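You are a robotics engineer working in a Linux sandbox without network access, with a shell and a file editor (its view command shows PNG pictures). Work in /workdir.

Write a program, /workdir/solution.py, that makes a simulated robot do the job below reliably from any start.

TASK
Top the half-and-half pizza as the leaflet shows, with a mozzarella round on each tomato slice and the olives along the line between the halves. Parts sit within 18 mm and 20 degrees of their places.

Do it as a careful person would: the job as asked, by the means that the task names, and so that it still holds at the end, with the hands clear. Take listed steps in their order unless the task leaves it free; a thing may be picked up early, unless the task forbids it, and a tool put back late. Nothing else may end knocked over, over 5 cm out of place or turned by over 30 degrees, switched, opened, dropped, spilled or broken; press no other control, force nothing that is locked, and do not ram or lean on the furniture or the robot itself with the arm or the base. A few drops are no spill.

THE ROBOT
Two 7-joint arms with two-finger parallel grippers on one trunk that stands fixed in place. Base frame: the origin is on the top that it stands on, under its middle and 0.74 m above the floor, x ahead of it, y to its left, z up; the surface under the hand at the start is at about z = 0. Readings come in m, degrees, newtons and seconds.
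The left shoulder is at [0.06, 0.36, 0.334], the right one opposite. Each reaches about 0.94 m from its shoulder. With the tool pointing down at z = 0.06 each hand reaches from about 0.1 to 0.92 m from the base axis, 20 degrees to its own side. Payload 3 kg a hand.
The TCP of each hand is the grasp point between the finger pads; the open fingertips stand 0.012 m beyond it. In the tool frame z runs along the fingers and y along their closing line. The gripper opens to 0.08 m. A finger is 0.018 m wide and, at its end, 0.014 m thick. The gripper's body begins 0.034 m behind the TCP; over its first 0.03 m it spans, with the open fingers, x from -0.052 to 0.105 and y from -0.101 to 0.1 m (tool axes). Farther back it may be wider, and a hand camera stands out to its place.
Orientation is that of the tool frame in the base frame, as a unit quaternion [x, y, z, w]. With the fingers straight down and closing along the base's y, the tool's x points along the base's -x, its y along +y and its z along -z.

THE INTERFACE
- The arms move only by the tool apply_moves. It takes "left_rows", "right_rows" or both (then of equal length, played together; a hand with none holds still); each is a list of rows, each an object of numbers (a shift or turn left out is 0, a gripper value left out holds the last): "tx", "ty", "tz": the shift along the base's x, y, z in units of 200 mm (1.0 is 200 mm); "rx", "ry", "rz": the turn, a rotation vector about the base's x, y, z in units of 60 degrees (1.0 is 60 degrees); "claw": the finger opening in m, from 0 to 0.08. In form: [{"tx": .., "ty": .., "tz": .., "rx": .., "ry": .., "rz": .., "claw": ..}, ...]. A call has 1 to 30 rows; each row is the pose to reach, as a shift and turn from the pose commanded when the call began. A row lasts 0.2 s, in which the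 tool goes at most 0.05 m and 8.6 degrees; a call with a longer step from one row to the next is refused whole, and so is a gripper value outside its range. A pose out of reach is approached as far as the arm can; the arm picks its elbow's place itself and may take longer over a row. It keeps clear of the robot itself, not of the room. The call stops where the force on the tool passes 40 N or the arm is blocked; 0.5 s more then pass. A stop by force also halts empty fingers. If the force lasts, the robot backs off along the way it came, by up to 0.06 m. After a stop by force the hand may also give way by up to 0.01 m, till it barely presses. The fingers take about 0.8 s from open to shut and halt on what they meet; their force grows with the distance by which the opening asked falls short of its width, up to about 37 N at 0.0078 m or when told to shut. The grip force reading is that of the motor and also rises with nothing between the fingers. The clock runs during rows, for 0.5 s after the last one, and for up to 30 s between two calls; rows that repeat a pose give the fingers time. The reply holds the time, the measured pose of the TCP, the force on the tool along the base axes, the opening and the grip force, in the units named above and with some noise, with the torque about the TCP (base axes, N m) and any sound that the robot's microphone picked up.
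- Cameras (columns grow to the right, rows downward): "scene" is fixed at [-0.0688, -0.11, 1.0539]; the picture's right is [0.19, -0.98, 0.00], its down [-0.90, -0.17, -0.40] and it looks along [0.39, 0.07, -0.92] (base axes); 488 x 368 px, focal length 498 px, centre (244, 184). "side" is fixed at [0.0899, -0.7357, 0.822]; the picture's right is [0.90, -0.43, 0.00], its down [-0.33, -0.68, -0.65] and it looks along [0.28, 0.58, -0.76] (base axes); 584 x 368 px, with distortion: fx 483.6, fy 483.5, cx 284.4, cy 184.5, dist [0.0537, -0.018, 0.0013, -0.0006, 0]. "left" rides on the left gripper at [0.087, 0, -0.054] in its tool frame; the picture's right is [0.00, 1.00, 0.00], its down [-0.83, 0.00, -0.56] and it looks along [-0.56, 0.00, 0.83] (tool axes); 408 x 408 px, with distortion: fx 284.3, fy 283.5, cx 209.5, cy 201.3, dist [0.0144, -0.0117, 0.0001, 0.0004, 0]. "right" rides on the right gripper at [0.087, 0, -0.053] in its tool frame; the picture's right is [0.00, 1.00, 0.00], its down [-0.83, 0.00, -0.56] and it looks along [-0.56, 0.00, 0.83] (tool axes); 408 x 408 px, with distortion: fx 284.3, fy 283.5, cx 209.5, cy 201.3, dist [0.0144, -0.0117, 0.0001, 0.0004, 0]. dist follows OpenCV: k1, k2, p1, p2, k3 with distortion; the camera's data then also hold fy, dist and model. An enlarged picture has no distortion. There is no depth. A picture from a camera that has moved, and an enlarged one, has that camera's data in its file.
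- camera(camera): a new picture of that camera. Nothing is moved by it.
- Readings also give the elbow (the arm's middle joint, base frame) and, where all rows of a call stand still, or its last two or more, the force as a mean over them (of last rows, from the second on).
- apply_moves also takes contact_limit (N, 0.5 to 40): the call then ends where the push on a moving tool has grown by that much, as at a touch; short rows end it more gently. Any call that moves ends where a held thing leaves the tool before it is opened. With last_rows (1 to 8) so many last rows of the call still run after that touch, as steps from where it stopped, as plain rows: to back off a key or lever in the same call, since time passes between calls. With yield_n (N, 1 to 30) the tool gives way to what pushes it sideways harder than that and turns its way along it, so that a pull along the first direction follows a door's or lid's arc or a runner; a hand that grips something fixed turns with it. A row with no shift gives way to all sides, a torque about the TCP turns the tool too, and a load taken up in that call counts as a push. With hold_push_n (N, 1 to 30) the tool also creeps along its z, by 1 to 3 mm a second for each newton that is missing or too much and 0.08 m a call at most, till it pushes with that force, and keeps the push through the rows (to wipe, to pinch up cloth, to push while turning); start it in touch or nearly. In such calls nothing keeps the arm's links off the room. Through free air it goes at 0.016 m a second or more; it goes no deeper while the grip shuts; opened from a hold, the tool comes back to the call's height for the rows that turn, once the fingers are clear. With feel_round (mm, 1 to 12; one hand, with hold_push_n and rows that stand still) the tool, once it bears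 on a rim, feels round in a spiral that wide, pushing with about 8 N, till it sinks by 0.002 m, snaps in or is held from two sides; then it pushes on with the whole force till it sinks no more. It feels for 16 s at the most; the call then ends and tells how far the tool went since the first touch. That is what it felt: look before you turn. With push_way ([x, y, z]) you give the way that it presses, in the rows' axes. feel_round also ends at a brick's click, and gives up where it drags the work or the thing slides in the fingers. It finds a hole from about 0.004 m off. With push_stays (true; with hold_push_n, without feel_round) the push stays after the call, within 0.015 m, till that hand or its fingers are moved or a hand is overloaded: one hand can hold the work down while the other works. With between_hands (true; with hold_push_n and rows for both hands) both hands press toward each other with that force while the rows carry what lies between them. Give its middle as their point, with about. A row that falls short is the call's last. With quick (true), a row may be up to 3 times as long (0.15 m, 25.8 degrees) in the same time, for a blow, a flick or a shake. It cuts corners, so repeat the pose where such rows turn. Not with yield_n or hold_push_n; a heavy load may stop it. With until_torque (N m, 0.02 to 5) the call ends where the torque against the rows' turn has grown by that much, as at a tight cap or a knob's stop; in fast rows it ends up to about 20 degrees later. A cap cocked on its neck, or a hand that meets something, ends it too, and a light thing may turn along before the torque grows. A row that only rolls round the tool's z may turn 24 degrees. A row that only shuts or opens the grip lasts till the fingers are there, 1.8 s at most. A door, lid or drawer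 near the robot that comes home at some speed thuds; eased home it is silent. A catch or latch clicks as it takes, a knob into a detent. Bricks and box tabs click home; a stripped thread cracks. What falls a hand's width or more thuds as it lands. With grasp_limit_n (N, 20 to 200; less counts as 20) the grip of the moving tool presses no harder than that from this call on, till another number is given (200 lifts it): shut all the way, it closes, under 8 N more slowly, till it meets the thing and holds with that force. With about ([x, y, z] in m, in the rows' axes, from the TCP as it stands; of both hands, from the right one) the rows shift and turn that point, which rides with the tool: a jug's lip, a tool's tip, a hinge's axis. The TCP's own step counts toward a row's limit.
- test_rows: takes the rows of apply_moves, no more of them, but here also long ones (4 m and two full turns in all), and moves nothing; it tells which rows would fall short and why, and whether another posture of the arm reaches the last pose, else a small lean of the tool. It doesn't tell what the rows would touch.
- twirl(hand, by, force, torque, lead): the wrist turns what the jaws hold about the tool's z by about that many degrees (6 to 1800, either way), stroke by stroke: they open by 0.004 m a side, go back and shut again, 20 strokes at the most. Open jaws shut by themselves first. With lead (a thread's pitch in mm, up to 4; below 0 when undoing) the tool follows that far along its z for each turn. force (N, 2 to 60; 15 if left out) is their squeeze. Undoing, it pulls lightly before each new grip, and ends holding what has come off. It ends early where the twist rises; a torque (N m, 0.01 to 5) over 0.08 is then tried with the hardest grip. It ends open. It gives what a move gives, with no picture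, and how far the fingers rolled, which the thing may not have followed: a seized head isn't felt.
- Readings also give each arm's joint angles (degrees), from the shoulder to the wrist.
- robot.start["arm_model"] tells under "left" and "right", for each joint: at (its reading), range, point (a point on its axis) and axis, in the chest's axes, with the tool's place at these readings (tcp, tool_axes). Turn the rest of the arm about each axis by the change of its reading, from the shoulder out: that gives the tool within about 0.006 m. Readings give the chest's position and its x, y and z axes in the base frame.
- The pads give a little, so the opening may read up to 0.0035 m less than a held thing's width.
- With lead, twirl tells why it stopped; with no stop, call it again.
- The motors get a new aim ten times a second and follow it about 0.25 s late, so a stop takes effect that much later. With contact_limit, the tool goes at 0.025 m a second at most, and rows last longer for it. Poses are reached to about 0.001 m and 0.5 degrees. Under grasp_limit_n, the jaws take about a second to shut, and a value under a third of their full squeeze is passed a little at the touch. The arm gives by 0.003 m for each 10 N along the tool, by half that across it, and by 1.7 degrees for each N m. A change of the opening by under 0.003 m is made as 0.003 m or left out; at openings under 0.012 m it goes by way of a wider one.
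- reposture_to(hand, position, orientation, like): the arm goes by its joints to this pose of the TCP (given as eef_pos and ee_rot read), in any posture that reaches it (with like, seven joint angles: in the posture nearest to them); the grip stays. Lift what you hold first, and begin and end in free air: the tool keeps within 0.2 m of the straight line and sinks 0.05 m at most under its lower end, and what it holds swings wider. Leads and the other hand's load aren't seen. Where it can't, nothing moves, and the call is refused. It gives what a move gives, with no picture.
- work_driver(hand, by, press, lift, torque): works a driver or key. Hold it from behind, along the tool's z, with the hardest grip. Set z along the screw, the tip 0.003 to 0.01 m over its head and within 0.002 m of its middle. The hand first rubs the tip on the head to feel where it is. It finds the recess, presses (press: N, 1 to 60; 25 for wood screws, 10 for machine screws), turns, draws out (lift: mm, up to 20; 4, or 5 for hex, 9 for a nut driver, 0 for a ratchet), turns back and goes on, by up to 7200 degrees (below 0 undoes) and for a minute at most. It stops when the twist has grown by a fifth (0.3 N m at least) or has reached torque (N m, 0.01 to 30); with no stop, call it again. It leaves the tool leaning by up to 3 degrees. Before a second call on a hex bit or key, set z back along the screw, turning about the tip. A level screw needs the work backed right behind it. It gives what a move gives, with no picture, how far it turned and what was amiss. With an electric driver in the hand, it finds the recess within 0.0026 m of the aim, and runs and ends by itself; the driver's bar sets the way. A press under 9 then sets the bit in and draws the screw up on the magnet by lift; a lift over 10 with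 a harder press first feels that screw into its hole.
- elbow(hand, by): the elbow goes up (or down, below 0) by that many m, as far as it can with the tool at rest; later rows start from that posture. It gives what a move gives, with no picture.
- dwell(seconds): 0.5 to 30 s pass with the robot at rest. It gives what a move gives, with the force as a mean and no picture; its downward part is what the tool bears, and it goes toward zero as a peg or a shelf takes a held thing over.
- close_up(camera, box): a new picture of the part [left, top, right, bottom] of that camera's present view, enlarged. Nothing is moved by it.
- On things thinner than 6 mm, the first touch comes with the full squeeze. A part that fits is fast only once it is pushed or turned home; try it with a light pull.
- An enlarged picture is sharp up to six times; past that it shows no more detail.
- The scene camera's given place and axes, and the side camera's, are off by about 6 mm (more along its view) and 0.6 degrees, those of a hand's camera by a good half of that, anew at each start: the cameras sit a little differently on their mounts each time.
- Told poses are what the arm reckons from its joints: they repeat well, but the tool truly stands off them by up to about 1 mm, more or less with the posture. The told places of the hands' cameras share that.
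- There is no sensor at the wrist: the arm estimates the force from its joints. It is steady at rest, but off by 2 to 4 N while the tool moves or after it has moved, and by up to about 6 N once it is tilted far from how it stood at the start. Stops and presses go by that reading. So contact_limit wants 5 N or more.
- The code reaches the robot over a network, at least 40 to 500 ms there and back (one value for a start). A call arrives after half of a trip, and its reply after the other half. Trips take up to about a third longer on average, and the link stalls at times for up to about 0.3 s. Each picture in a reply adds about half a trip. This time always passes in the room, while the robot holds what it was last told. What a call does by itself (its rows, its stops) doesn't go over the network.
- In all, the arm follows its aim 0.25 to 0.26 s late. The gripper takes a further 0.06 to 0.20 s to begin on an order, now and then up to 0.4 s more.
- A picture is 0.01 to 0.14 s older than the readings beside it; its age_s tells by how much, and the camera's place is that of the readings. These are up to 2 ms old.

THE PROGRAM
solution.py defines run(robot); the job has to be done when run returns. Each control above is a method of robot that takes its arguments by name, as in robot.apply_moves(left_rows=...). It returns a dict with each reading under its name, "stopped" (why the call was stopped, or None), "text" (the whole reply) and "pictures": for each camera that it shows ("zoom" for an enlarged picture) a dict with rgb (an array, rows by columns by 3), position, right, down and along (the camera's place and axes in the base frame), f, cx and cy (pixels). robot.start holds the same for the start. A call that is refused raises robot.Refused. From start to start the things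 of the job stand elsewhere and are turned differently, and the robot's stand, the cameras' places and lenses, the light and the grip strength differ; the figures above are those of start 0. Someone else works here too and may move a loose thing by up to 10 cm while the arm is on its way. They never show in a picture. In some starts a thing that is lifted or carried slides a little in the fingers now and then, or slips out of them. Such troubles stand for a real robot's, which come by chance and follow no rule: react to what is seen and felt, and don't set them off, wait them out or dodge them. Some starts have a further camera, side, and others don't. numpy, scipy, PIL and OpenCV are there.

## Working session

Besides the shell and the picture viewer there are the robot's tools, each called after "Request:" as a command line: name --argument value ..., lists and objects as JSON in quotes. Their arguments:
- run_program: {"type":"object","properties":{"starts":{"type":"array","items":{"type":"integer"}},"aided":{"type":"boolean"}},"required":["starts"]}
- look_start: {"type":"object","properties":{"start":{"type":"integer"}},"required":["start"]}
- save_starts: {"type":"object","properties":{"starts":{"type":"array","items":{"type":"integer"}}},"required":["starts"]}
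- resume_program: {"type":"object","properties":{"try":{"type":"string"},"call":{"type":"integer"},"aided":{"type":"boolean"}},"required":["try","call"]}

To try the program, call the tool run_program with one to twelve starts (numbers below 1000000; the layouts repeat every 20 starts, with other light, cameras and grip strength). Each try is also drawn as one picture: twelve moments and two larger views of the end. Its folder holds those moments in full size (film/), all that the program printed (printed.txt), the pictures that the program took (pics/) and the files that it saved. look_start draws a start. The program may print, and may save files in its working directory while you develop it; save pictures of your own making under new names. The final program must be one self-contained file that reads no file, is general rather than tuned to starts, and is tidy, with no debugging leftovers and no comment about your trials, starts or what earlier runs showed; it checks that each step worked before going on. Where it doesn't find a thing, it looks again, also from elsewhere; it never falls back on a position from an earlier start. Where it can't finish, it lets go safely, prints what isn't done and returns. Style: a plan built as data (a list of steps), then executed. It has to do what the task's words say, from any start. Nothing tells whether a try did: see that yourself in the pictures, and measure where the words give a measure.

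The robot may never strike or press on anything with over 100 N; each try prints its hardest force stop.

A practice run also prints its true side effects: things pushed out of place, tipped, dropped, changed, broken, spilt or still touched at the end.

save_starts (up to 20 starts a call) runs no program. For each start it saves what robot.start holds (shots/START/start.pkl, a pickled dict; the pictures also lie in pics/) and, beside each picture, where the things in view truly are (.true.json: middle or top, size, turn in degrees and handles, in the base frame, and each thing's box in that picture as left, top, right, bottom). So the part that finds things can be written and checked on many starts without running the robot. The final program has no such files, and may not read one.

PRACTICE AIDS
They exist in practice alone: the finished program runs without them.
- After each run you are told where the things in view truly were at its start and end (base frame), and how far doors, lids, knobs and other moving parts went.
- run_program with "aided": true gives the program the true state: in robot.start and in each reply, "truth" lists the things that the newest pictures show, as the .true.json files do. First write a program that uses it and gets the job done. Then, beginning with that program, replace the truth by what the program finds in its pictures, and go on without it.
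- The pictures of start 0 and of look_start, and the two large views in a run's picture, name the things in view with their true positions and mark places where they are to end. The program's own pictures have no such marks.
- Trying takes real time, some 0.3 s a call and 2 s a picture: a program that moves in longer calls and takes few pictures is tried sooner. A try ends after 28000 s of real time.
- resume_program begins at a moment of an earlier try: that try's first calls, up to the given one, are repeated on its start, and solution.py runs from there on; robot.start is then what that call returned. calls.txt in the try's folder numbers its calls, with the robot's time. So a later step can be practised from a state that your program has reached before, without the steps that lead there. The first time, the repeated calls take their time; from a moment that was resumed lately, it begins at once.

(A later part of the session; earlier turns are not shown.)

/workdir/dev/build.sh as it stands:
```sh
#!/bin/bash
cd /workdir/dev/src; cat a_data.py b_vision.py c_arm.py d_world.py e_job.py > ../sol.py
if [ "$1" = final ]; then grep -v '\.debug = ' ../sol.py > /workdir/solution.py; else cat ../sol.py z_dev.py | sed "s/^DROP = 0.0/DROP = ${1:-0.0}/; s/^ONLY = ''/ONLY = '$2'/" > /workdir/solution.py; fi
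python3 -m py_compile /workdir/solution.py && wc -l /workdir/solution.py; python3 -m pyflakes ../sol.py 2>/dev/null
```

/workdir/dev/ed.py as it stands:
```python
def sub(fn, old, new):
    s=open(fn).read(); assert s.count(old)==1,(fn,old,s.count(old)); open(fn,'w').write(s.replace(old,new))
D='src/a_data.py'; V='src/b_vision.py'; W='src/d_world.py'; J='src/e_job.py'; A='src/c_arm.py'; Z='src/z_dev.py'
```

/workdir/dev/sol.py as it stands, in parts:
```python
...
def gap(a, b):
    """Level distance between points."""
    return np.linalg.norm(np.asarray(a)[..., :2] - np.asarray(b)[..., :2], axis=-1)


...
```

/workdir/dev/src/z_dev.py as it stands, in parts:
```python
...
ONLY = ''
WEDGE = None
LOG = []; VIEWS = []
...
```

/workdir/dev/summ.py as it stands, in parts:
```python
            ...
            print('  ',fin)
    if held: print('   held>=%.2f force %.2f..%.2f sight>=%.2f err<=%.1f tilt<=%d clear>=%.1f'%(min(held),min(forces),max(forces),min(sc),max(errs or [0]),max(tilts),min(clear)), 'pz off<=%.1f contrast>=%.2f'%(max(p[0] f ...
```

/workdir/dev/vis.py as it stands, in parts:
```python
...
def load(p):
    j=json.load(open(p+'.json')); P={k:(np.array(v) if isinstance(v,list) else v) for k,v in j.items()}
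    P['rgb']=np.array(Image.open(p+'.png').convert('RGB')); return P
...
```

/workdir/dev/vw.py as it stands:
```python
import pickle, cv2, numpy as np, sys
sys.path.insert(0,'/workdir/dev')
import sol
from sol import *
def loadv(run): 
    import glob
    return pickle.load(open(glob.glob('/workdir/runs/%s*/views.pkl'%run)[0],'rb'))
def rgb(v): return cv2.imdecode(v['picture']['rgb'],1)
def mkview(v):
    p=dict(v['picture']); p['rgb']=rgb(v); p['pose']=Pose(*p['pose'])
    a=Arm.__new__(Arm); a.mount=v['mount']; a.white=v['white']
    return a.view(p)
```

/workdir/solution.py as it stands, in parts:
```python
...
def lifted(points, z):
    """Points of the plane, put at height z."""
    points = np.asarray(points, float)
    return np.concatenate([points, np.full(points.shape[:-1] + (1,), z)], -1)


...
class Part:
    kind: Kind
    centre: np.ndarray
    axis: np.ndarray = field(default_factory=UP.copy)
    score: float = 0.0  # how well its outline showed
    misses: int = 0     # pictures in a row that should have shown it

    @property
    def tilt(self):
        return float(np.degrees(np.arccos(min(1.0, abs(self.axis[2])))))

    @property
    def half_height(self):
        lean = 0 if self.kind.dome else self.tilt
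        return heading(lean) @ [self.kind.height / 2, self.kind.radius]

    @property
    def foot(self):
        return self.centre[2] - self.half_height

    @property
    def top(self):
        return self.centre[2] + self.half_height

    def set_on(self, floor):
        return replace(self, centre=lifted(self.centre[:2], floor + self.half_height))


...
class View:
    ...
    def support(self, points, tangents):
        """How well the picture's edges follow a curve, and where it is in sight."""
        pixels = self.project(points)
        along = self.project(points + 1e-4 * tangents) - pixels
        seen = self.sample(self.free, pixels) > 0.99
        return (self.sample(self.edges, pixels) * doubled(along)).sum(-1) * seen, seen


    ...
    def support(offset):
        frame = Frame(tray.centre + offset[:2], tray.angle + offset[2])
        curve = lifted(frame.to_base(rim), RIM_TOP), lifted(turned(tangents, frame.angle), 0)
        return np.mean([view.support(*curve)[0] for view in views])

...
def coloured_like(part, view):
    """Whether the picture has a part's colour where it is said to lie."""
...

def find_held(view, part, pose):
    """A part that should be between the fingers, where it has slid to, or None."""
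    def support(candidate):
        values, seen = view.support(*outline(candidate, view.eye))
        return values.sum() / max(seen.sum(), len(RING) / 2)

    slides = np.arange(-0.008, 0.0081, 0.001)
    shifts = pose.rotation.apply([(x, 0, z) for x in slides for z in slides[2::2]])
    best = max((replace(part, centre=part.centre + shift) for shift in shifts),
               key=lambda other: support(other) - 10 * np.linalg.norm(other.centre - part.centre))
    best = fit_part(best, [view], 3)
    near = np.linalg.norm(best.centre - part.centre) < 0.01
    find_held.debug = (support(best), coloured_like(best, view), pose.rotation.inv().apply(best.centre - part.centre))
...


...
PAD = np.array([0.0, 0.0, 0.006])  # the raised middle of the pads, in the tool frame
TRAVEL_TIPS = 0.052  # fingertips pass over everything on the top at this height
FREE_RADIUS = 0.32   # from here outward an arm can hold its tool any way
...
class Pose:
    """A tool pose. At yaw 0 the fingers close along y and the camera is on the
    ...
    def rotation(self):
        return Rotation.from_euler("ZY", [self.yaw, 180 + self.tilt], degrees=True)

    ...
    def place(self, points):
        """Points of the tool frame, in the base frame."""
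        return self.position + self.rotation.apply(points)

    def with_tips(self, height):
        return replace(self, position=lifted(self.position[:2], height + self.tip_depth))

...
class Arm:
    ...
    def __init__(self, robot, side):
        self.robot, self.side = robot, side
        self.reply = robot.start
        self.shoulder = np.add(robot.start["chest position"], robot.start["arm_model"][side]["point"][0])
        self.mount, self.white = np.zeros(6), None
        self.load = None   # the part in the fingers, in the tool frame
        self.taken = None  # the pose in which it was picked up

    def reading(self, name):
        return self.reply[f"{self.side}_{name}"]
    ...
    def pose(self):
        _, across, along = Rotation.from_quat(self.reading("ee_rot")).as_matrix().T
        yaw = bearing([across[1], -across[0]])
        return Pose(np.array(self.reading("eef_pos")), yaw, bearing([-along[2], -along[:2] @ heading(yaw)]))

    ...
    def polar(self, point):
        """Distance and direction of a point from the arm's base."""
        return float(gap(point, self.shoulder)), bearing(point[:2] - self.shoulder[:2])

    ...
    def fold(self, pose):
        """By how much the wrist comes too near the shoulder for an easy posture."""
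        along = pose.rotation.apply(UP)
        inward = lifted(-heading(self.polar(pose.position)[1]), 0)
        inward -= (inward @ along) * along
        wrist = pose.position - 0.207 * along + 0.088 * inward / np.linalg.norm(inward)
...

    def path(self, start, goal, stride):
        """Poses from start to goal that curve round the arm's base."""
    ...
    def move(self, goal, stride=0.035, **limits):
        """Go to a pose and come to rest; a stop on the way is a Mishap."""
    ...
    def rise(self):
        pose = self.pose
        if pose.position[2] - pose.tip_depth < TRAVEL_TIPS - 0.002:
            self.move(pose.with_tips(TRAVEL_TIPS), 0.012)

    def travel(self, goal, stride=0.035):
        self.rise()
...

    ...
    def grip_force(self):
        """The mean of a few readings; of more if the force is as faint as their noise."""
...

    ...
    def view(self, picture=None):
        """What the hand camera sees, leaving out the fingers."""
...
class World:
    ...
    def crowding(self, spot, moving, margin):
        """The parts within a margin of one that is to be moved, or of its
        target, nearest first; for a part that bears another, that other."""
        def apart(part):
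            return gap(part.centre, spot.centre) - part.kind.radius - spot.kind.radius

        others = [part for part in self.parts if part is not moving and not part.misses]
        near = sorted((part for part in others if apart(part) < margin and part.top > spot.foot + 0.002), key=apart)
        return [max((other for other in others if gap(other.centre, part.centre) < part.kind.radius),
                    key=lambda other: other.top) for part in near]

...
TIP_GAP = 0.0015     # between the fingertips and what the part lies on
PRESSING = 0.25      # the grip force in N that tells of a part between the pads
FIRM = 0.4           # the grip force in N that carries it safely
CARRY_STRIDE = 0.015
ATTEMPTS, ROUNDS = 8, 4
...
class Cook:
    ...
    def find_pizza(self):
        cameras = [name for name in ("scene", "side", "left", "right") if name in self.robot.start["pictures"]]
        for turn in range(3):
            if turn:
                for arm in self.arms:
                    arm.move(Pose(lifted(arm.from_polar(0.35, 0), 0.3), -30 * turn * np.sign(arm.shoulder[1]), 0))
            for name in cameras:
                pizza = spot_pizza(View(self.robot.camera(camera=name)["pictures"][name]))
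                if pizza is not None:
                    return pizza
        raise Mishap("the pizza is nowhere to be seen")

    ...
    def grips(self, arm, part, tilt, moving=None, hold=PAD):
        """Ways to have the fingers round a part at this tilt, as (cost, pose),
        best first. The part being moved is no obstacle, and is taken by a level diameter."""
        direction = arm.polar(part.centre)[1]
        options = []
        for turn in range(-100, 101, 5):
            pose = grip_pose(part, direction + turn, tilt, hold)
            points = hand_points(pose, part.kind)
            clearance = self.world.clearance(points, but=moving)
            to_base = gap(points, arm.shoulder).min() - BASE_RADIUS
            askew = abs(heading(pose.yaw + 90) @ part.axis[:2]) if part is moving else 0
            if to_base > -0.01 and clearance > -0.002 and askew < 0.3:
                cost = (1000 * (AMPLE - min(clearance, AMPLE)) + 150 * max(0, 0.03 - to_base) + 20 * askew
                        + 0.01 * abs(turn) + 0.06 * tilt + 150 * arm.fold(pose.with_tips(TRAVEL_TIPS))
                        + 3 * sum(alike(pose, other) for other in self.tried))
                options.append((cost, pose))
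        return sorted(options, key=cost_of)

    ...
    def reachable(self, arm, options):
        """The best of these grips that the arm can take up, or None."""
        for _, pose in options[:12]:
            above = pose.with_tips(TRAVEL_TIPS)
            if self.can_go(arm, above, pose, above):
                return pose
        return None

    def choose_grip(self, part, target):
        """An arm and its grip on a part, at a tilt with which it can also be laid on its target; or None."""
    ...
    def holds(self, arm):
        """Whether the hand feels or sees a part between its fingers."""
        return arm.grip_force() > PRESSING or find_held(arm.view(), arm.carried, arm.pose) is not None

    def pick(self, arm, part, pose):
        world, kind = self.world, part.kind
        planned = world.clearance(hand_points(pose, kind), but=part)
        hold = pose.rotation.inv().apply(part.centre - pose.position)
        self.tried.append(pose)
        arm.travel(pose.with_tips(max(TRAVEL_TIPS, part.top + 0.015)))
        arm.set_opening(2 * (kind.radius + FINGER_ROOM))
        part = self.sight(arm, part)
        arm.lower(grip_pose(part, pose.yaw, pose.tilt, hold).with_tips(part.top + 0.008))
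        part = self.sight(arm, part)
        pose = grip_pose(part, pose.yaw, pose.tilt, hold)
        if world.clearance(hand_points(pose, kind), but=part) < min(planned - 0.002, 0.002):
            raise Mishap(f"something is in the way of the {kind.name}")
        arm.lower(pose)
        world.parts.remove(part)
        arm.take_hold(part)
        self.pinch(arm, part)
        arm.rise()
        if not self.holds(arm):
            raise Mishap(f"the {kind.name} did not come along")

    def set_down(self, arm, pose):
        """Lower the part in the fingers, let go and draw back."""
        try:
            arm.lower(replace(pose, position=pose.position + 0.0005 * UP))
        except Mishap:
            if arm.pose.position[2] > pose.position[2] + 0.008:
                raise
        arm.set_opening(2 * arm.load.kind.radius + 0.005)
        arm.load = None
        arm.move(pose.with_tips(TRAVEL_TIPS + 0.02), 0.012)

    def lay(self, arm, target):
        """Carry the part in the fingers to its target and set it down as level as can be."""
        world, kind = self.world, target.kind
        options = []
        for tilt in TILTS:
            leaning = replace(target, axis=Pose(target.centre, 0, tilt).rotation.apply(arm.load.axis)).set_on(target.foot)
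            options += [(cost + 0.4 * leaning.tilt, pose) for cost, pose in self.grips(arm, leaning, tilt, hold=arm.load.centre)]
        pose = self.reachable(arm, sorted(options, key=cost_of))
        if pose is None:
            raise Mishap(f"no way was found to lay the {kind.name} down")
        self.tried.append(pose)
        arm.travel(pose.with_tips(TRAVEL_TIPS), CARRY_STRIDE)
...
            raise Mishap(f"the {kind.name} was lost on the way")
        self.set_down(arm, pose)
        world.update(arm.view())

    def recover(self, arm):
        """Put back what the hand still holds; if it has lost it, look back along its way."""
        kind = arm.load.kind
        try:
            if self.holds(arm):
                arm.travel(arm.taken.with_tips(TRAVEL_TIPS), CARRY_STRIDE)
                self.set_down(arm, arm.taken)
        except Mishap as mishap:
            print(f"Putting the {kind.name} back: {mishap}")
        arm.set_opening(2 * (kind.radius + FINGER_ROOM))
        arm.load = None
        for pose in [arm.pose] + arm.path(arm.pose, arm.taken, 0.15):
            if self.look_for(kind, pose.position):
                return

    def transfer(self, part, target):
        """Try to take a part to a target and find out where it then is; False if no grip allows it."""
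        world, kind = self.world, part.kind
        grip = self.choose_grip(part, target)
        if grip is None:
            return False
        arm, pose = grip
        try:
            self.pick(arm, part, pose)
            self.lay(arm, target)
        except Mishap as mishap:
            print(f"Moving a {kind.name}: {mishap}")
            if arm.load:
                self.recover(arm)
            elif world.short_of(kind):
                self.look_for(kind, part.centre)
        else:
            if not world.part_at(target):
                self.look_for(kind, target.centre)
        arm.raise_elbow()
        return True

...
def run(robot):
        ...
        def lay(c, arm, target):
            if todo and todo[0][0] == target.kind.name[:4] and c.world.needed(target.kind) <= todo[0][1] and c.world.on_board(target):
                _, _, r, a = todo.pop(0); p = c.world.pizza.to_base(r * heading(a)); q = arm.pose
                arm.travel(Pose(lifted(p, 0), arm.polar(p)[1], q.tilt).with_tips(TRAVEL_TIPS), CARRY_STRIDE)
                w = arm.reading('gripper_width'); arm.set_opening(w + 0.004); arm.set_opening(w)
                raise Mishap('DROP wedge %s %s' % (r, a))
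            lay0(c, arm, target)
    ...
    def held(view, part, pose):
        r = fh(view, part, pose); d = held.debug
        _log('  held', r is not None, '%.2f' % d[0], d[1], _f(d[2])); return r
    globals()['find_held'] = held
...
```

```bash
cd /workdir/dev; cat > t3.py <<'EOF'
from vw import *
for run,p0,lo,hi in (('025_start43',(0.346,0.123),700,1075),('025_start48',(0.349,-0.176),660,900)):
    last=None; prev=None
    for v in loadv(run):
        if lo<v['call']<hi:
            t=[t for t in v['truth'] if ('mozz' in t['name'] or 'toma' in t['name']) and gap(t['centre'],p0)<0.08 and t['centre'][0]<0.39]
            s=sorted((t['name'][:4],[int(x*1000) for x in t['centre']],t['tilt']) for t in t)
            if len(s)==4:
                if s!=last: print(run,'prev',prev,'now',v['call'],v['tag'],v['side'],s)
                last=s; prev=(v['call'],v['tag'])
EOF
python3 t3.py; awk '/True 991/,/True 1048/' ../runs/025_start43/log.txt | cut -c1-130;  awk '/True 705/,/True 867/' ../runs/025_start48/log.txt | cut -c1-130
```

```text
025_start43 prev None now 708 holds right [('mozz', [347, 123, 37], 0), ('mozz', [377, 102, 32], 19), ('toma', [298, 165, 26], 0), ('toma', [346, 123, 26], 0)]
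025_start43 prev (728, 'sight') now 757 lay right [('mozz', [299, 165, 50], 17), ('mozz', [316, 139, 32], 22), ('toma', [293, 169, 26], 0), ('toma', [346, 123, 26], 0)]
025_start43 prev (757, 'lay') now 761 lay right [('mozz', [299, 166, 37], 0), ('mozz', [316, 139, 32], 22), ('toma', [293, 169, 26], 0), ('toma', [346, 123, 26], 0)]
025_start43 prev (806, 'sight') now 844 lay right [('mozz', [299, 166, 37], 0), ('mozz', [316, 139, 32], 21), ('toma', [293, 170, 26], 0), ('toma', [346, 123, 26], 0)]
025_start43 prev (998, 'sight') now 1032 lay left [('mozz', [299, 166, 37], 0), ('mozz', [315, 139, 32], 21), ('toma', [293, 170, 26], 0), ('toma', [346, 123, 26], 0)]
025_start48 prev None now 663 lay right [('mozz', [296, -134, 38], 5), ('mozz', [317, -157, 32], 19), ('toma', [290, -129, 26], 0), ('toma', [348, -176, 26], 0)]
025_start48 prev (721, 'sight') now 750 lay right [('mozz', [296, -133, 37], 0), ('mozz', [317, -157, 32], 19), ('toma', [290, -129, 26], 0), ('toma', [348, -176, 26], 0)]
  LOOKAT oliv [412 272] True 991
STEP olive at 97 mm, 180 degrees call 991 t 1458
  grip left r 0.363 turn -100 tilt 15 clear 0.7 tests 129 oliv tips 1.9
  sight [412.6 271.7 32.0] 0.40 err[-0.4 0.7 0.0] tilt 0
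  sight [412.6 271.6 32.0] 0.41 err[-0.4 0.6 0.0] tilt 0
  force 0.10 width 21.3 z 37.4
  force 0.08 width 20.3 z 37.3
  force 0.68 width 19.5 z 37.2
  force 1.00 width 19.5 z 65.5
  held True 0.67 True [-4.9 0.5 4.8]
  laid turn -25 [('[0.4 1.1 0.0]', 0.34, 'err[-0.9 2.0 0.0] tilt 0')]
pizza [380.1 211.6] -0.7 placed - - - [-0 0]0.73 [0 1]0.73 [-1 -0]0.71 [-0 -0]0.68 [3 -8]0.76 [-1 -1]0.81 [-2 -0]0.69 [-6 5]0.58 -
  LOOKAT cala [461 257] True 1045
  LOOKAT cala [413 299] True 1048
  LOOKAT oliv [447 -172] True 705
STEP olive at 97 mm, 0 degrees call 705 t 1285
  grip right r 0.430 turn 10 tilt 0 clear -0.7 tests 79 oliv tips 8.0
  sight [446.3 -170.9 32.0] 0.57 err?
  sight [446.3 -171.1 32.0] 0.53 err?
  STOP call 713 stopped in row 8 (right hand): the force on the tool changed by as much as was asked; the commanded pose now lies 
  MISHAP call 713 stopped in row 8 (right hand): the force on the tool changed by as much as was asked; the commanded 
STEP olive at 97 mm, 0 degrees call 713 t 1307
  grip right r 0.430 turn 10 tilt 0 clear -0.8 tests 81 oliv tips 8.0
  sight [446.3 -171.1 32.0] 0.55 err?
  sight [446.5 -171.0 32.0] 0.55 err?
  force 0.00 width 21.4 z 42.4
  force 0.08 width 20.1 z 42.4
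  force 1.00 width 19.5 z 42.4
  force 0.90 width 19.5 z 63.7
  held True 0.61 True [-3.1 0.7 3.2]
  laid turn 30 [('[-0.4 0.8 0.0]', 0.61, 'err?')]
STEP olive at 0 mm, 0 degrees call 754 t 1370
  grip right r 0.334 turn 0 tilt 0 clear 11.5 tests 84 oliv tips 4.0
  sight [394.8 -342.0 14.0] 0.61 err?
  sight [394.4 -341.7 14.0] 0.61 err?
  force 1.75 width 19.2 z 19.8
  force 2.10 width 19.2 z 64.2
  held True 0.55 True [-0.6 -0.7 0.3]
  laid turn 5 [('[-0.1 1.1 0.0]', 0.56, 'err?')]
STEP olive at 97 mm, 180 degrees call 776 t 1410
  grip right r 0.272 turn 0 tilt 15 clear 10.2 tests 87 oliv tips 1.9
  sight [332.0 -350.5 14.0] 0.71 err[-1.0 0.5 0.0] tilt 0
  sight [332.2 -350.7 14.0] 0.66 err[-0.8 0.3 0.0] tilt 0
  force 0.67 width 19.2 z 18.9
  force 0.80 width 19.2 z 66.0
  MISHAP call 801 DROP wedge 0.07 62
  force 0.07 width 19.2 z 65.8
  held False 0.29 False [-2.7 0.7 -1.2]
  STRAY [('[412 -30 32]', 0, 0.73, 'err[-0.5 0.0 0.0] tilt 0')] true []
  LOOKAT oliv [413 -29] True 824
STEP olive at 97 mm, 180 degrees call 824 t 1500
  grip left r 0.525 turn -70 tilt 0 clear 2.5 tests 93 oliv tips 4.0
  sight [411.3 -30.1 32.0] 0.32 err[-0.7 -0.1 0.0] tilt 0
  sight [411.6 -30.3 32.0] 0.32 err[-0.4 -0.3 0.0] tilt 0
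  force 0.08 width 21.1 z 37.8
  force 0.05 width 20.1 z 37.7
  force 0.90 width 19.2 z 37.7
  force 1.10 width 19.2 z 64.0
  held True 0.74 True [-3.6 -0.4 4.3]
  laid turn 10 []
  LOOKAT oliv [283 -89] True 867
```

```bash
cd /workdir/dev; grep -n 'TRAVEL_TIPS' src/*.py; python3 - <<'EOF'
from ed import *
sub(A,'''TRAVEL_TIPS = 0.052  # fingertips pass over everything on the top at this height''','''TRAVEL_HEIGHT = 0.052  # well over the finished pizza''')
sub(A,'''        self.taken = None  # the pose in which it was picked up
''','''        self.taken = None  # the pose in which it was picked up
        self.travel_height = TRAVEL_HEIGHT
''')
sub(A,'''    @property
    def carried(self):
        """Where the part in the fingers is, unless it has slid."""
        return Part(self.load.kind, self.pose.place(self.load.centre), self.pose.rotation.apply(self.load.axis))
''','''    def load_at(self, pose):
        """Where the part in the fingers is at a pose, unless it has slid."""
        return Part(self.load.kind, pose.place(self.load.centre), pose.rotation.apply(self.load.axis))

    def hover(self, pose):
        """The pose at the height where the fingers and their load pass over everything."""
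        overhang = max(0.0, -self.load_at(pose.with_tips(0)).foot) if self.load else 0.0
        return pose.with_tips(self.travel_height + overhang)
''')
sub(A,'''        pose = self.pose
        if pose.position[2] - pose.tip_depth < TRAVEL_TIPS - 0.002:
            self.move(pose.with_tips(TRAVEL_TIPS), 0.012)''','''        above = self.hover(self.pose)
        if self.pose.position[2] < above.position[2] - 0.002:
            self.move(above, 0.012)''')
sub(J,'arm.fold(pose.with_tips(TRAVEL_TIPS))','arm.fold(arm.hover(pose))')
sub(J,'above = pose.with_tips(TRAVEL_TIPS)','above = arm.hover(pose)')
sub(J,'arm.travel(pose.with_tips(max(TRAVEL_TIPS, part.top + 0.015)))','arm.travel(arm.hover(pose))')
sub(J,'arm.move(pose.with_tips(TRAVEL_TIPS + 0.02), 0.012)','arm.move(pose.with_tips(arm.travel_height + 0.02), 0.012)')
sub(J,'arm.travel(pose.with_tips(TRAVEL_TIPS), CARRY_STRIDE)','arm.travel(arm.hover(pose), CARRY_STRIDE)')
sub(J,'arm.travel(arm.taken.with_tips(TRAVEL_TIPS), CARRY_STRIDE)','arm.travel(arm.hover(arm.taken), CARRY_STRIDE)')
sub(J,'''        return arm.grip_force() > PRESSING or find_held(arm.view(), arm.carried, arm.pose) is not None''',
'''        force = arm.grip_force()
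        return force > PRESSING or (force > FAINT and find_held(arm.view(), arm.load_at(arm.pose), arm.pose))''')
sub(J,'''if find_held(arm.view(), arm.carried, arm.pose) is None and arm.grip_force() <= PRESSING:''','''if not self.holds(arm):''')
sub(J,'''PRESSING = 0.25      # the grip force in N that tells of a part between the pads
FIRM = 0.4           # the grip force in N that carries it safely
''','''FAINT = 0.1          # grip forces in N: less than this is noise,
PRESSING = 0.25      # this tells of a part between the pads,
FIRM = 0.4           # and this carries it safely
''')
sub(V,'''    """A part that should be between the fingers, where it has slid to, or None."""''','''    """Whether a part shows between the fingers, even if it has slid a little."""''')
sub(V,'''return best if near and support(best) > 0.35 and coloured_like(best, view) else None''','''return near and support(best) > 0.35 and coloured_like(best, view)''')
sub(Z,"r is not None, '%.2f' % d[0]","bool(r), '%.2f' % d[0]")
sub(Z,"Pose(lifted(p, 0), arm.polar(p)[1], q.tilt).with_tips(TRAVEL_TIPS)","arm.hover(Pose(lifted(p, 0), arm.polar(p)[1], q.tilt))")
sub(J,'''        kind = arm.load.kind
        try:
            if self.holds(arm):
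''','''        kind, way = arm.load.kind, [arm.pose] + arm.path(arm.pose, arm.taken, 0.15)
        try:
            if self.holds(arm):
                way.insert(0, way.pop())
''')
sub(J,'for pose in [arm.pose] + arm.path(arm.pose, arm.taken, 0.15):','for pose in way:')
sub(J,'''        grip = self.choose_grip(part, target)
''','''        for arm in self.arms:
            arm.travel_height = max(TRAVEL_HEIGHT, max(other.top for other in world.parts) + 0.009)
        grip = self.choose_grip(part, target)
''')
sub(W,'if part is not moving and not part.misses]','if part is not moving]')
for fn in (V,J,Z):
    s=open(fn).read().replace("find_held","shows_held"); open(fn,'w').write(s)
EOF
sed -i 's/if held: print/if forces: print/; s/min(held)/min(held or [1])/' summ.py
grep -n 'TRAVEL_TIPS\|carried' src/*.py; ./build.sh; sed -i "s/^WEDGE = None/WEDGE = [[('cala',1,0.100,95),('mozz',1,0.106,-90),('oliv',3,0.106,-50),('oliv',1,0.085,-130)]]/" ../solution.py
```

```text
src/c_arm.py:6:TRAVEL_TIPS = 0.052  # fingertips pass over everything on the top at this height
src/c_arm.py:160:        if pose.position[2] - pose.tip_depth < TRAVEL_TIPS - 0.002:
src/c_arm.py:161:            self.move(pose.with_tips(TRAVEL_TIPS), 0.012)
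src/e_job.py:197:                        + 0.01 * abs(turn) + 0.06 * tilt + 150 * arm.fold(pose.with_tips(TRAVEL_TIPS))
src/e_job.py:212:            above = pose.with_tips(TRAVEL_TIPS)
src/e_job.py:252:        arm.travel(pose.with_tips(max(TRAVEL_TIPS, part.top + 0.015)))
src/e_job.py:277:        arm.move(pose.with_tips(TRAVEL_TIPS + 0.02), 0.012)
src/e_job.py:290:        arm.travel(pose.with_tips(TRAVEL_TIPS), CARRY_STRIDE)
src/e_job.py:301:                arm.travel(arm.taken.with_tips(TRAVEL_TIPS), CARRY_STRIDE)
src/z_dev.py:80:                arm.travel(Pose(lifted(p, 0), arm.polar(p)[1], q.tilt).with_tips(TRAVEL_TIPS), CARRY_STRIDE)
1476 /workdir/solution.py
```

Request:
run_program --starts '[48,55]' --aided true

```text
start 48: the program ran to its end; ended at 2076 s after 1128 calls; force stops 0; side effects: none; picture: runs/026_start48/film.png
truly, at the start (base frame, m): calabresa slice middle [0.229, 0.267, 0.009], turned -156.0 degrees; calabresa slice middle [0.292, 0.284, 0.009], turned -95.0 degrees; calabresa slice middle [0.35, 0.298, 0.009], turned -80.0 degrees; calabresa slice middle [0.412, 0.317, 0.009], turned -109.0 degrees; mushroom cap middle [0.277, 0.178, 0.012], turned -145.0 degrees; mushroom cap middle [0.348, 0.195, 0.012], turned 28.0 degrees; mushroom cap middle [0.412, 0.212, 0.012], turned 45.0 degrees; tomato slice middle [0.322, -0.47, 0.009], turned 144.0 degrees; tomato slice middle [0.382, -0.458, 0.009], turned -150.0 degrees; tomato slice middle [0.44, -0.448, 0.009], turned -73.0 degrees; tomato slice middle [0.503, -0.439, 0.009], turned -100.0 degrees; mozzarella round middle [0.311, -0.409, 0.01], turned -59.0 degrees; mozzarella round middle [0.373, -0.4, 0.01], turned -140.0 degrees; mozzarella round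 middle [0.434, -0.39, 0.01], turned 82.0 degrees; mozzarella round middle [0.495, -0.38, 0.01], turned 11.0 degrees; black olive middle [0.333, -0.351, 0.014], turned -122.0 degrees
truly, at the end (base frame, m): calabresa slice middle [0.3, -0.042, 0.026], turned 92.0 degrees; calabresa slice middle [0.35, -0.003, 0.026], turned -128.0 degrees; calabresa slice middle [0.413, -0.004, 0.026], turned -155.0 degrees; calabresa slice middle [0.462, -0.044, 0.026], turned -82.0 degrees; mushroom cap middle [0.34, -0.061, 0.029], turned -117.0 degrees; mushroom cap middle [0.38, -0.042, 0.029], turned -29.0 degrees; mushroom cap middle [0.421, -0.063, 0.029], turned 74.0 degrees; tomato slice middle [0.3, -0.136, 0.026], turned 105.0 degrees; tomato slice middle [0.349, -0.176, 0.026], turned -61.0 degrees; tomato slice middle [0.411, -0.175, 0.026], turned 56.0 degrees; tomato slice middle [0.46, -0.135, 0.026], turned 119.0 degrees; mozzarella round middle [0.299, -0.135, 0.037], turned 23.0 degrees; mozzarella round middle [0.349, -0.174, 0.037], turned -100.0 degrees; mozzarella round middle [0.461, -0.133, 0.037], turned 114.0 degrees; mozzarella round middle [0.413, -0.174, 0.037], turned 41.0 degrees; black olive middle [0.282, -0.088, 0.032], turned 89.0 degrees
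Moving a calabresa slice: DROP wedge 0.1 95
Moving a mozzarella round: DROP wedge 0.106 -90
Moving a olive: DROP wedge 0.106 -50
Moving a olive: DROP wedge 0.085 -130
Moving a olive: something is in the way of the olive

start 55: the program ran to its end; ended at 1401 s after 891 calls; force stops 0; side effects: none; picture: runs/026_start55/film.png
truly, at the start (base frame, m): calabresa slice middle [0.186, 0.254, 0.009], turned -155.0 degrees; calabresa slice middle [0.248, 0.272, 0.009], turned -94.0 degrees; calabresa slice middle [0.306, 0.287, 0.009], turned -79.0 degrees; calabresa slice middle [0.368, 0.307, 0.009], turned -108.0 degrees; mushroom cap middle [0.236, 0.166, 0.012], turned -144.0 degrees; mushroom cap middle [0.306, 0.183, 0.012], turned 29.0 degrees; mushroom cap middle [0.37, 0.201, 0.012], turned 46.0 degrees; tomato slice middle [0.3, -0.438, 0.009], turned 134.0 degrees; tomato slice middle [0.361, -0.436, 0.009], turned -160.0 degrees; tomato slice middle [0.421, -0.436, 0.009], turned -83.0 degrees; tomato slice middle [0.484, -0.438, 0.009], turned -109.0 degrees; mozzarella round middle [0.299, -0.376, 0.01], turned -68.0 degrees; mozzarella round middle [0.362, -0.377, 0.01], turned -150.0 degrees; mozzarella round middle [0.424, -0.378, 0.01], turned 72.0 degrees; mozzarella round middle [0.486, -0.378, 0.01], turned 1.0 degrees; black olive middle [0.331, -0.323, 0.014], turned -132.0 degrees
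truly, at the end (base frame, m): calabresa slice middle [0.297, -0.042, 0.026], turned 80.0 degrees; calabresa slice middle [0.349, -0.003, 0.026], turned -121.0 degrees; calabresa slice middle [0.411, -0.003, 0.026], turned -149.0 degrees; calabresa slice middle [0.46, -0.043, 0.026], turned -83.0 degrees; mushroom cap middle [0.34, -0.062, 0.029], turned -113.0 degrees; mushroom cap middle [0.38, -0.041, 0.029], turned -17.0 degrees; mushroom cap middle [0.421, -0.062, 0.029], turned 64.0 degrees; tomato slice middle [0.299, -0.135, 0.026], turned -159.0 degrees; tomato slice middle [0.347, -0.178, 0.026], turned -56.0 degrees; tomato slice middle [0.41, -0.177, 0.026], turned 57.0 degrees; tomato slice middle [0.461, -0.138, 0.026], turned -84.0 degrees; mozzarella round middle [0.298, -0.136, 0.037], turned 10.0 degrees; mozzarella round middle [0.347, -0.178, 0.037], turned -112.0 degrees; mozzarella round middle [0.409, -0.177, 0.037], turned 103.0 degrees; mozzarella round middle [0.46, -0.139, 0.037], turned 33.0 degrees; black olive middle [0.28, -0.088, 0.032], turned -93.0 degrees
Moving a calabresa slice: DROP wedge 0.1 95
Moving a mozzarella round: DROP wedge 0.106 -90
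Moving a olive: DROP wedge 0.106 -50
Moving a olive: DROP wedge 0.085 -130
```

```bash
cd /workdir/dev; python3 summ.py 026 | grep -v 'held True' | cut -c1-150 | head -90
```

```text
== 026_start48 END calls 1128 cpu 192
   cala 150 MISHAP call 193 DROP wedge 0.1 95
   cala 150 STRAY [('[371 13 32]', 19, 0.67, 'err[-1.2 -0.1 0.4] tilt 20')] true []
   cala 150 LOOKAT cala [372 9] True 212
   mozz -150 MISHAP call 599 DROP wedge 0.106 -90
   mozz -150 STRAY [('[379 -196 32]', 16, 0.71, 'err[-1.4 0.9 -0.2] tilt 19')] true []
   mozz -150 LOOKAT mozz [379 -196] True 618
   oliv 0 MISHAP call 678 DROP wedge 0.106 -50
   oliv 0 STRAY [('[447 -171 30]', 0, 0.63, 'err?')] true []
   oliv 0 LOOKAT oliv [447 -172] True 697
   oliv 0 NOGRIP oliv [447 -171 30]
   oliv 0 PARK mozz [412 -173 37] [502 -439 10]
   oliv 0 NOGRIP oliv [447 -171 30]
   oliv 0 PARK mozz [460 -136 37] [453 -330 10]
   oliv 0 NOGRIP oliv [448 -170 30]
   oliv 0 PARK toma [459 -137 26] [381 -456 8]
   oliv 180 MISHAP call 940 DROP wedge 0.085 -130
   oliv 180 STRAY [('[324 -155 32]', 0, 0.55, 'err[-0.4 2.3 -3.0] tilt 2')] true []
   oliv 180 LOOKAT oliv [324 -155] True 959
   oliv 180 MISHAP call 966 something is in the way of the olive
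   oliv 180 ELBOW [0.058, 0.3899, 0.6591] [0.1789, -0.3271, 0.6369]
   oliv 180 LOOKAT cala [412 -2] True 1013
   oliv 180 LOOKAT toma [459 -136] True 1019
   oliv 180 LOOKAT mozz [459 -136] True 1022
   oliv 180 LOOKAT mozz [411 -176] True 1025
   mozz -70 LOOKAT cala [412 -1] True 1126
   final n 18 maxoff 4 minscore 0.43  cala0 mush0 toma0 mozz0 oliv0 all 18
   held>=0.50 force 0.03..2.25 sight>=0.42 err<=3.1 tilt<=40 clear>=-0.6 
== 026_start55 END calls 891 cpu 166
   cala 70 STOP call 107 stopped in row 1 (left hand): the held thing left the tool; the commanded pose is now the measured one
   cala 150 MISHAP call 198 DROP wedge 0.1 95
   cala 150 held False 0.26 True [-0.7 0.6 2.3]
   cala 150 STRAY [('[371 14 33]', 19, 0.66, 'err[-0.5 0.5 0.8] tilt 19')] true []
   cala 150 LOOKAT cala [371 10] True 218
   cala 150 STOP call 255 stopped in row 1 (left hand): the held thing left the tool; the commanded pose is now the measured one
   toma -110 STOP call 463 stopped in row 1 (right hand): the held thing left the tool; the commanded pose is now the measured one
   mozz -150 MISHAP call 623 DROP wedge 0.106 -90
   mozz -150 STRAY [('[378 -197 32]', 16, 0.73, 'err[0.9 0.1 0.4] tilt 19')] true []
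   mozz -150 LOOKAT mozz [379 -196] True 642
   oliv 0 MISHAP call 700 DROP wedge 0.106 -50
   oliv 0 STRAY [('[446 -172 32]', 0, 0.62, 'err?')] true []
   oliv 0 LOOKAT oliv [447 -171] True 719
   oliv 180 MISHAP call 811 DROP wedge 0.085 -130
   oliv 180 STRAY [('[324 -157 32]', 0, 0.48, 'err[0.7 -0.3 0.0] tilt 0')] true []
   oliv 180 LOOKAT oliv [324 -154] True 830
   oliv 180 LOOKAT cala [413 -2] True 889
   final n 18 maxoff 3 minscore 0.42  cala0 mush0 toma0 mozz0 oliv0 all 18
   held>=0.26 force 0.02..2.15 sight>=0.32 err<=2.4 tilt<=40 clear>=-0.7 
```

Request:
look_start --start 43

```text
clock: 0.0
left_eef_pos: [0.3929, 0.4292, 0.296]
left_ee_rot: [-0.001, 1.0, 0.0, 0.0]
left_force: [0.0, 0.0, 0.0]
left_ft_torque: [0.0, 0.0, 0.0]
left_gripper_width: 0.08
left_grip_force: 0.0
left_joint angles: [-12.6, -35.5, 0.8, 157.9, 0.6, 57.5, -12.1]
left_elbow: [-0.054, 0.3328, 0.6391]
right_eef_pos: [0.5976, 0.0258, 0.3265]
right_ee_rot: [-0.001, 1.0, 0.0, 0.0]
right_force: [0.0, 0.0, 0.0]
right_ft_torque: [0.0, 0.0, 0.0]
right_gripper_width: 0.08
right_grip_force: 0.1
right_joint angles: [31.6, 20.3, 4.8, 92.0, -1.8, 67.8, 36.7]
right_elbow: [0.216, -0.2558, 0.6021]
chest position: [0.0001, -0.0002, 0.334]
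chest axes: [[1.0, 0.0004, 0.0], [-0.0004, 1.0, 0.0], [0.0, 0.0, 1.0]]
pictures: runs/027_start43/pics/000_scene.png, runs/027_start43/pics/000_right.png, runs/027_start43/pics/000_left.png, runs/027_start43/pics/000_side.png
```

Request:
look_start --start 55

```text
clock: 0.0
left_eef_pos: [0.5667, 0.0176, 0.3144]
left_ee_rot: [-0.001, 1.0, 0.001, 0.001]
left_force: [0.0, 0.0, 0.0]
left_ft_torque: [0.0, 0.0, 0.0]
left_gripper_width: 0.08
left_grip_force: 0.1
left_joint angles: [29.1, 11.8, 5.4, 105.9, -1.4, 62.3, 35.0]
left_elbow: [0.1829, 0.2829, 0.627]
right_eef_pos: [0.4214, -0.4779, 0.2495]
right_ee_rot: [0.0, 1.0, 0.0, 0.0]
right_force: [0.0, 0.0, 0.0]
right_ft_torque: [0.0, 0.0, 0.0]
right_gripper_width: 0.08
right_grip_force: 0.1
right_joint angles: [-19.9, -22.7, 1.9, 155.5, 1.0, 47.1, -18.9]
right_elbow: [0.018, -0.3419, 0.6569]
chest position: [0.0001, -0.0001, 0.3338]
chest axes: [[1.0, 0.0004, 0.0], [-0.0004, 1.0, 0.0], [0.0, 0.0, 1.0]]
pictures: runs/028_start55/pics/000_scene.png, runs/028_start55/pics/000_right.png, runs/028_start55/pics/000_left.png, runs/028_start55/pics/000_side.png
```

```bash
cd /workdir/dev; ./build.sh; awk 'length>120{print FILENAME": "FNR": "length}' src/[a-e]*.py
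```

```text
1476 /workdir/solution.py
src/b_vision.py: 374: 125
src/c_arm.py: 109: 126
src/c_arm.py: 111: 124
src/c_arm.py: 198: 122
src/d_world.py: 171: 122
src/e_job.py: 286: 122
src/e_job.py: 287: 129
```

View /workdir/runs/027_start43/pics/000_scene.png

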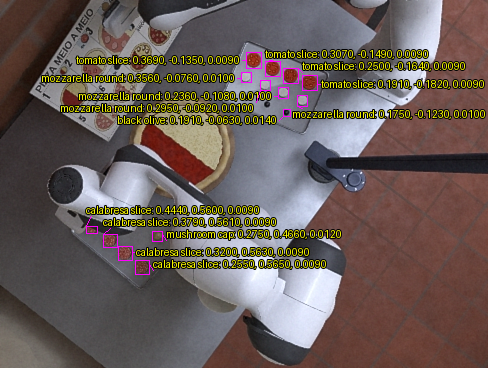

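View /workdir/runs/026_start55/film.png

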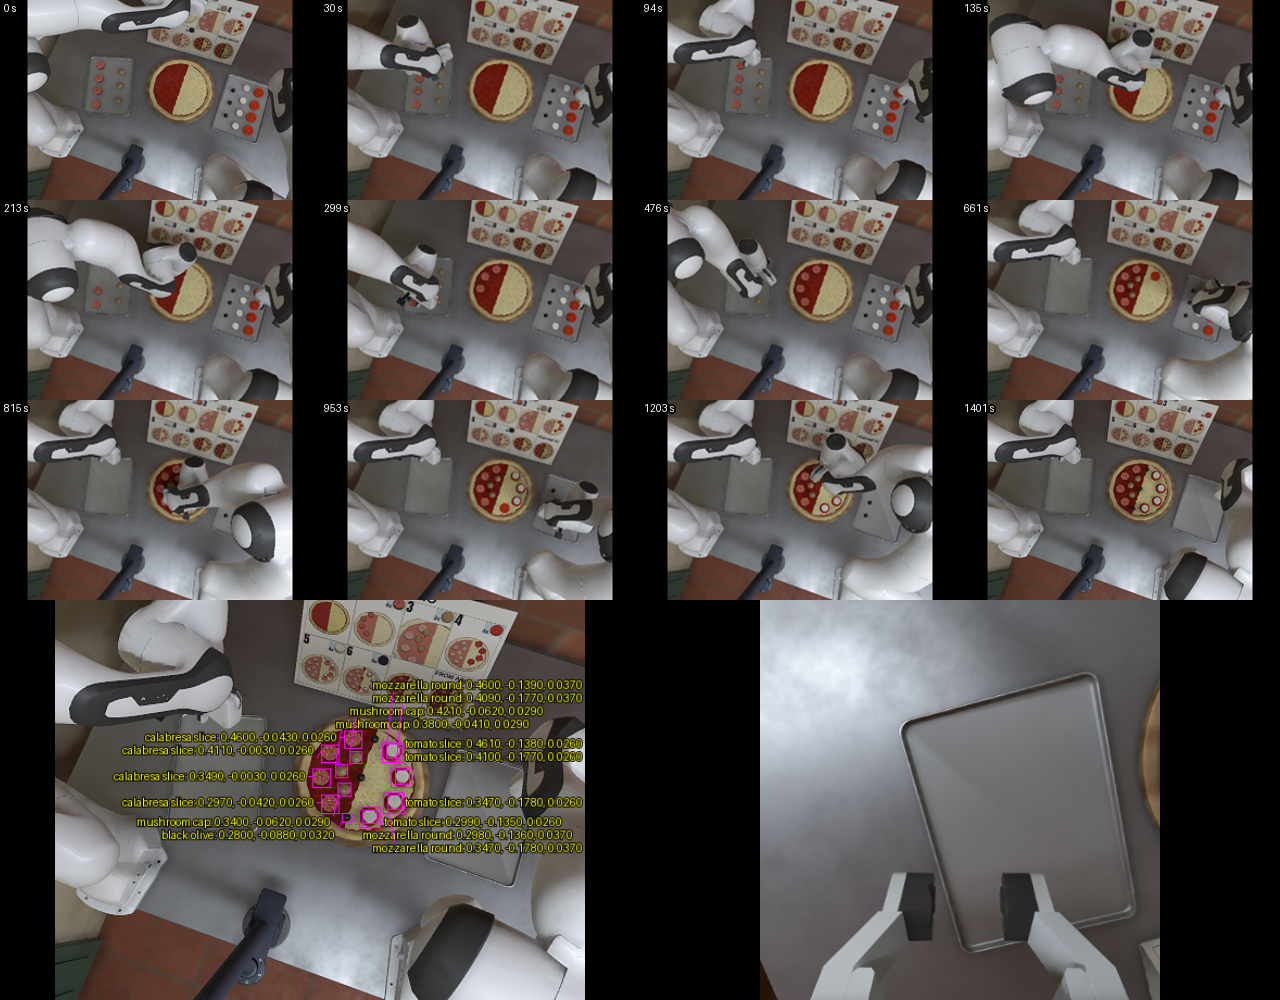

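```bash
cd /workdir; cat > solution.py <<'EOF'
import numpy as np, cv2
exec_src = None
def run(robot):
    # hands out to the sides, then enlarge the leaflet in the scene camera
    for s, sg in (('left', 1), ('right', -1)):
        p = np.array(robot.start[s + '_eef_pos']); g = np.array([0.4, sg * 0.6, p[2]]); n = int(np.linalg.norm(g - p) / 0.04) + 1
        robot.apply_moves(**{s + '_rows': [dict(zip(('tx', 'ty', 'tz'), map(float, (g - p) * (i + 1) / n / 0.2))) for i in range(n)]})
    r = robot.camera(camera='scene'); P = r['pictures']['scene']
    t = [x['centre'] for x in r['truth']]; L = [c for c in t if c[1] > np.mean([c[1] for c in t])]
    y = (np.mean([x['centre'][1] for x in r['truth'] if 'cala' in x['name']]) + np.mean([x['centre'][1] for x in r['truth'] if 'toma' in x['name']])) / 2
    pts = np.array([[x, y + dy, z] for x, z in ((0.53, 0), (0.70, 0.2)) for dy in (-0.2, 0.2)]) - P['position']
    u = P['cx'] + P['f'] * (pts @ P['right']) / (pts @ P['along']); v = P['cy'] + P['f'] * (pts @ P['down']) / (pts @ P['along'])
    h, w = P['rgb'].shape[:2]
    z = robot.close_up(camera='scene', box=[int(max(0, u.min())), int(max(0, v.min())), int(min(w, u.max())), int(min(h, v.max()))])
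    cv2.imwrite('leaf.png', z['pictures']['zoom']['rgb'][..., ::-1])
EOF
ls /workdir/dev/*.png | head -40
```

```text
/workdir/dev/leaf_rect.png
/workdir/dev/m.png
/workdir/dev/m1.png
/workdir/dev/m2.png
```

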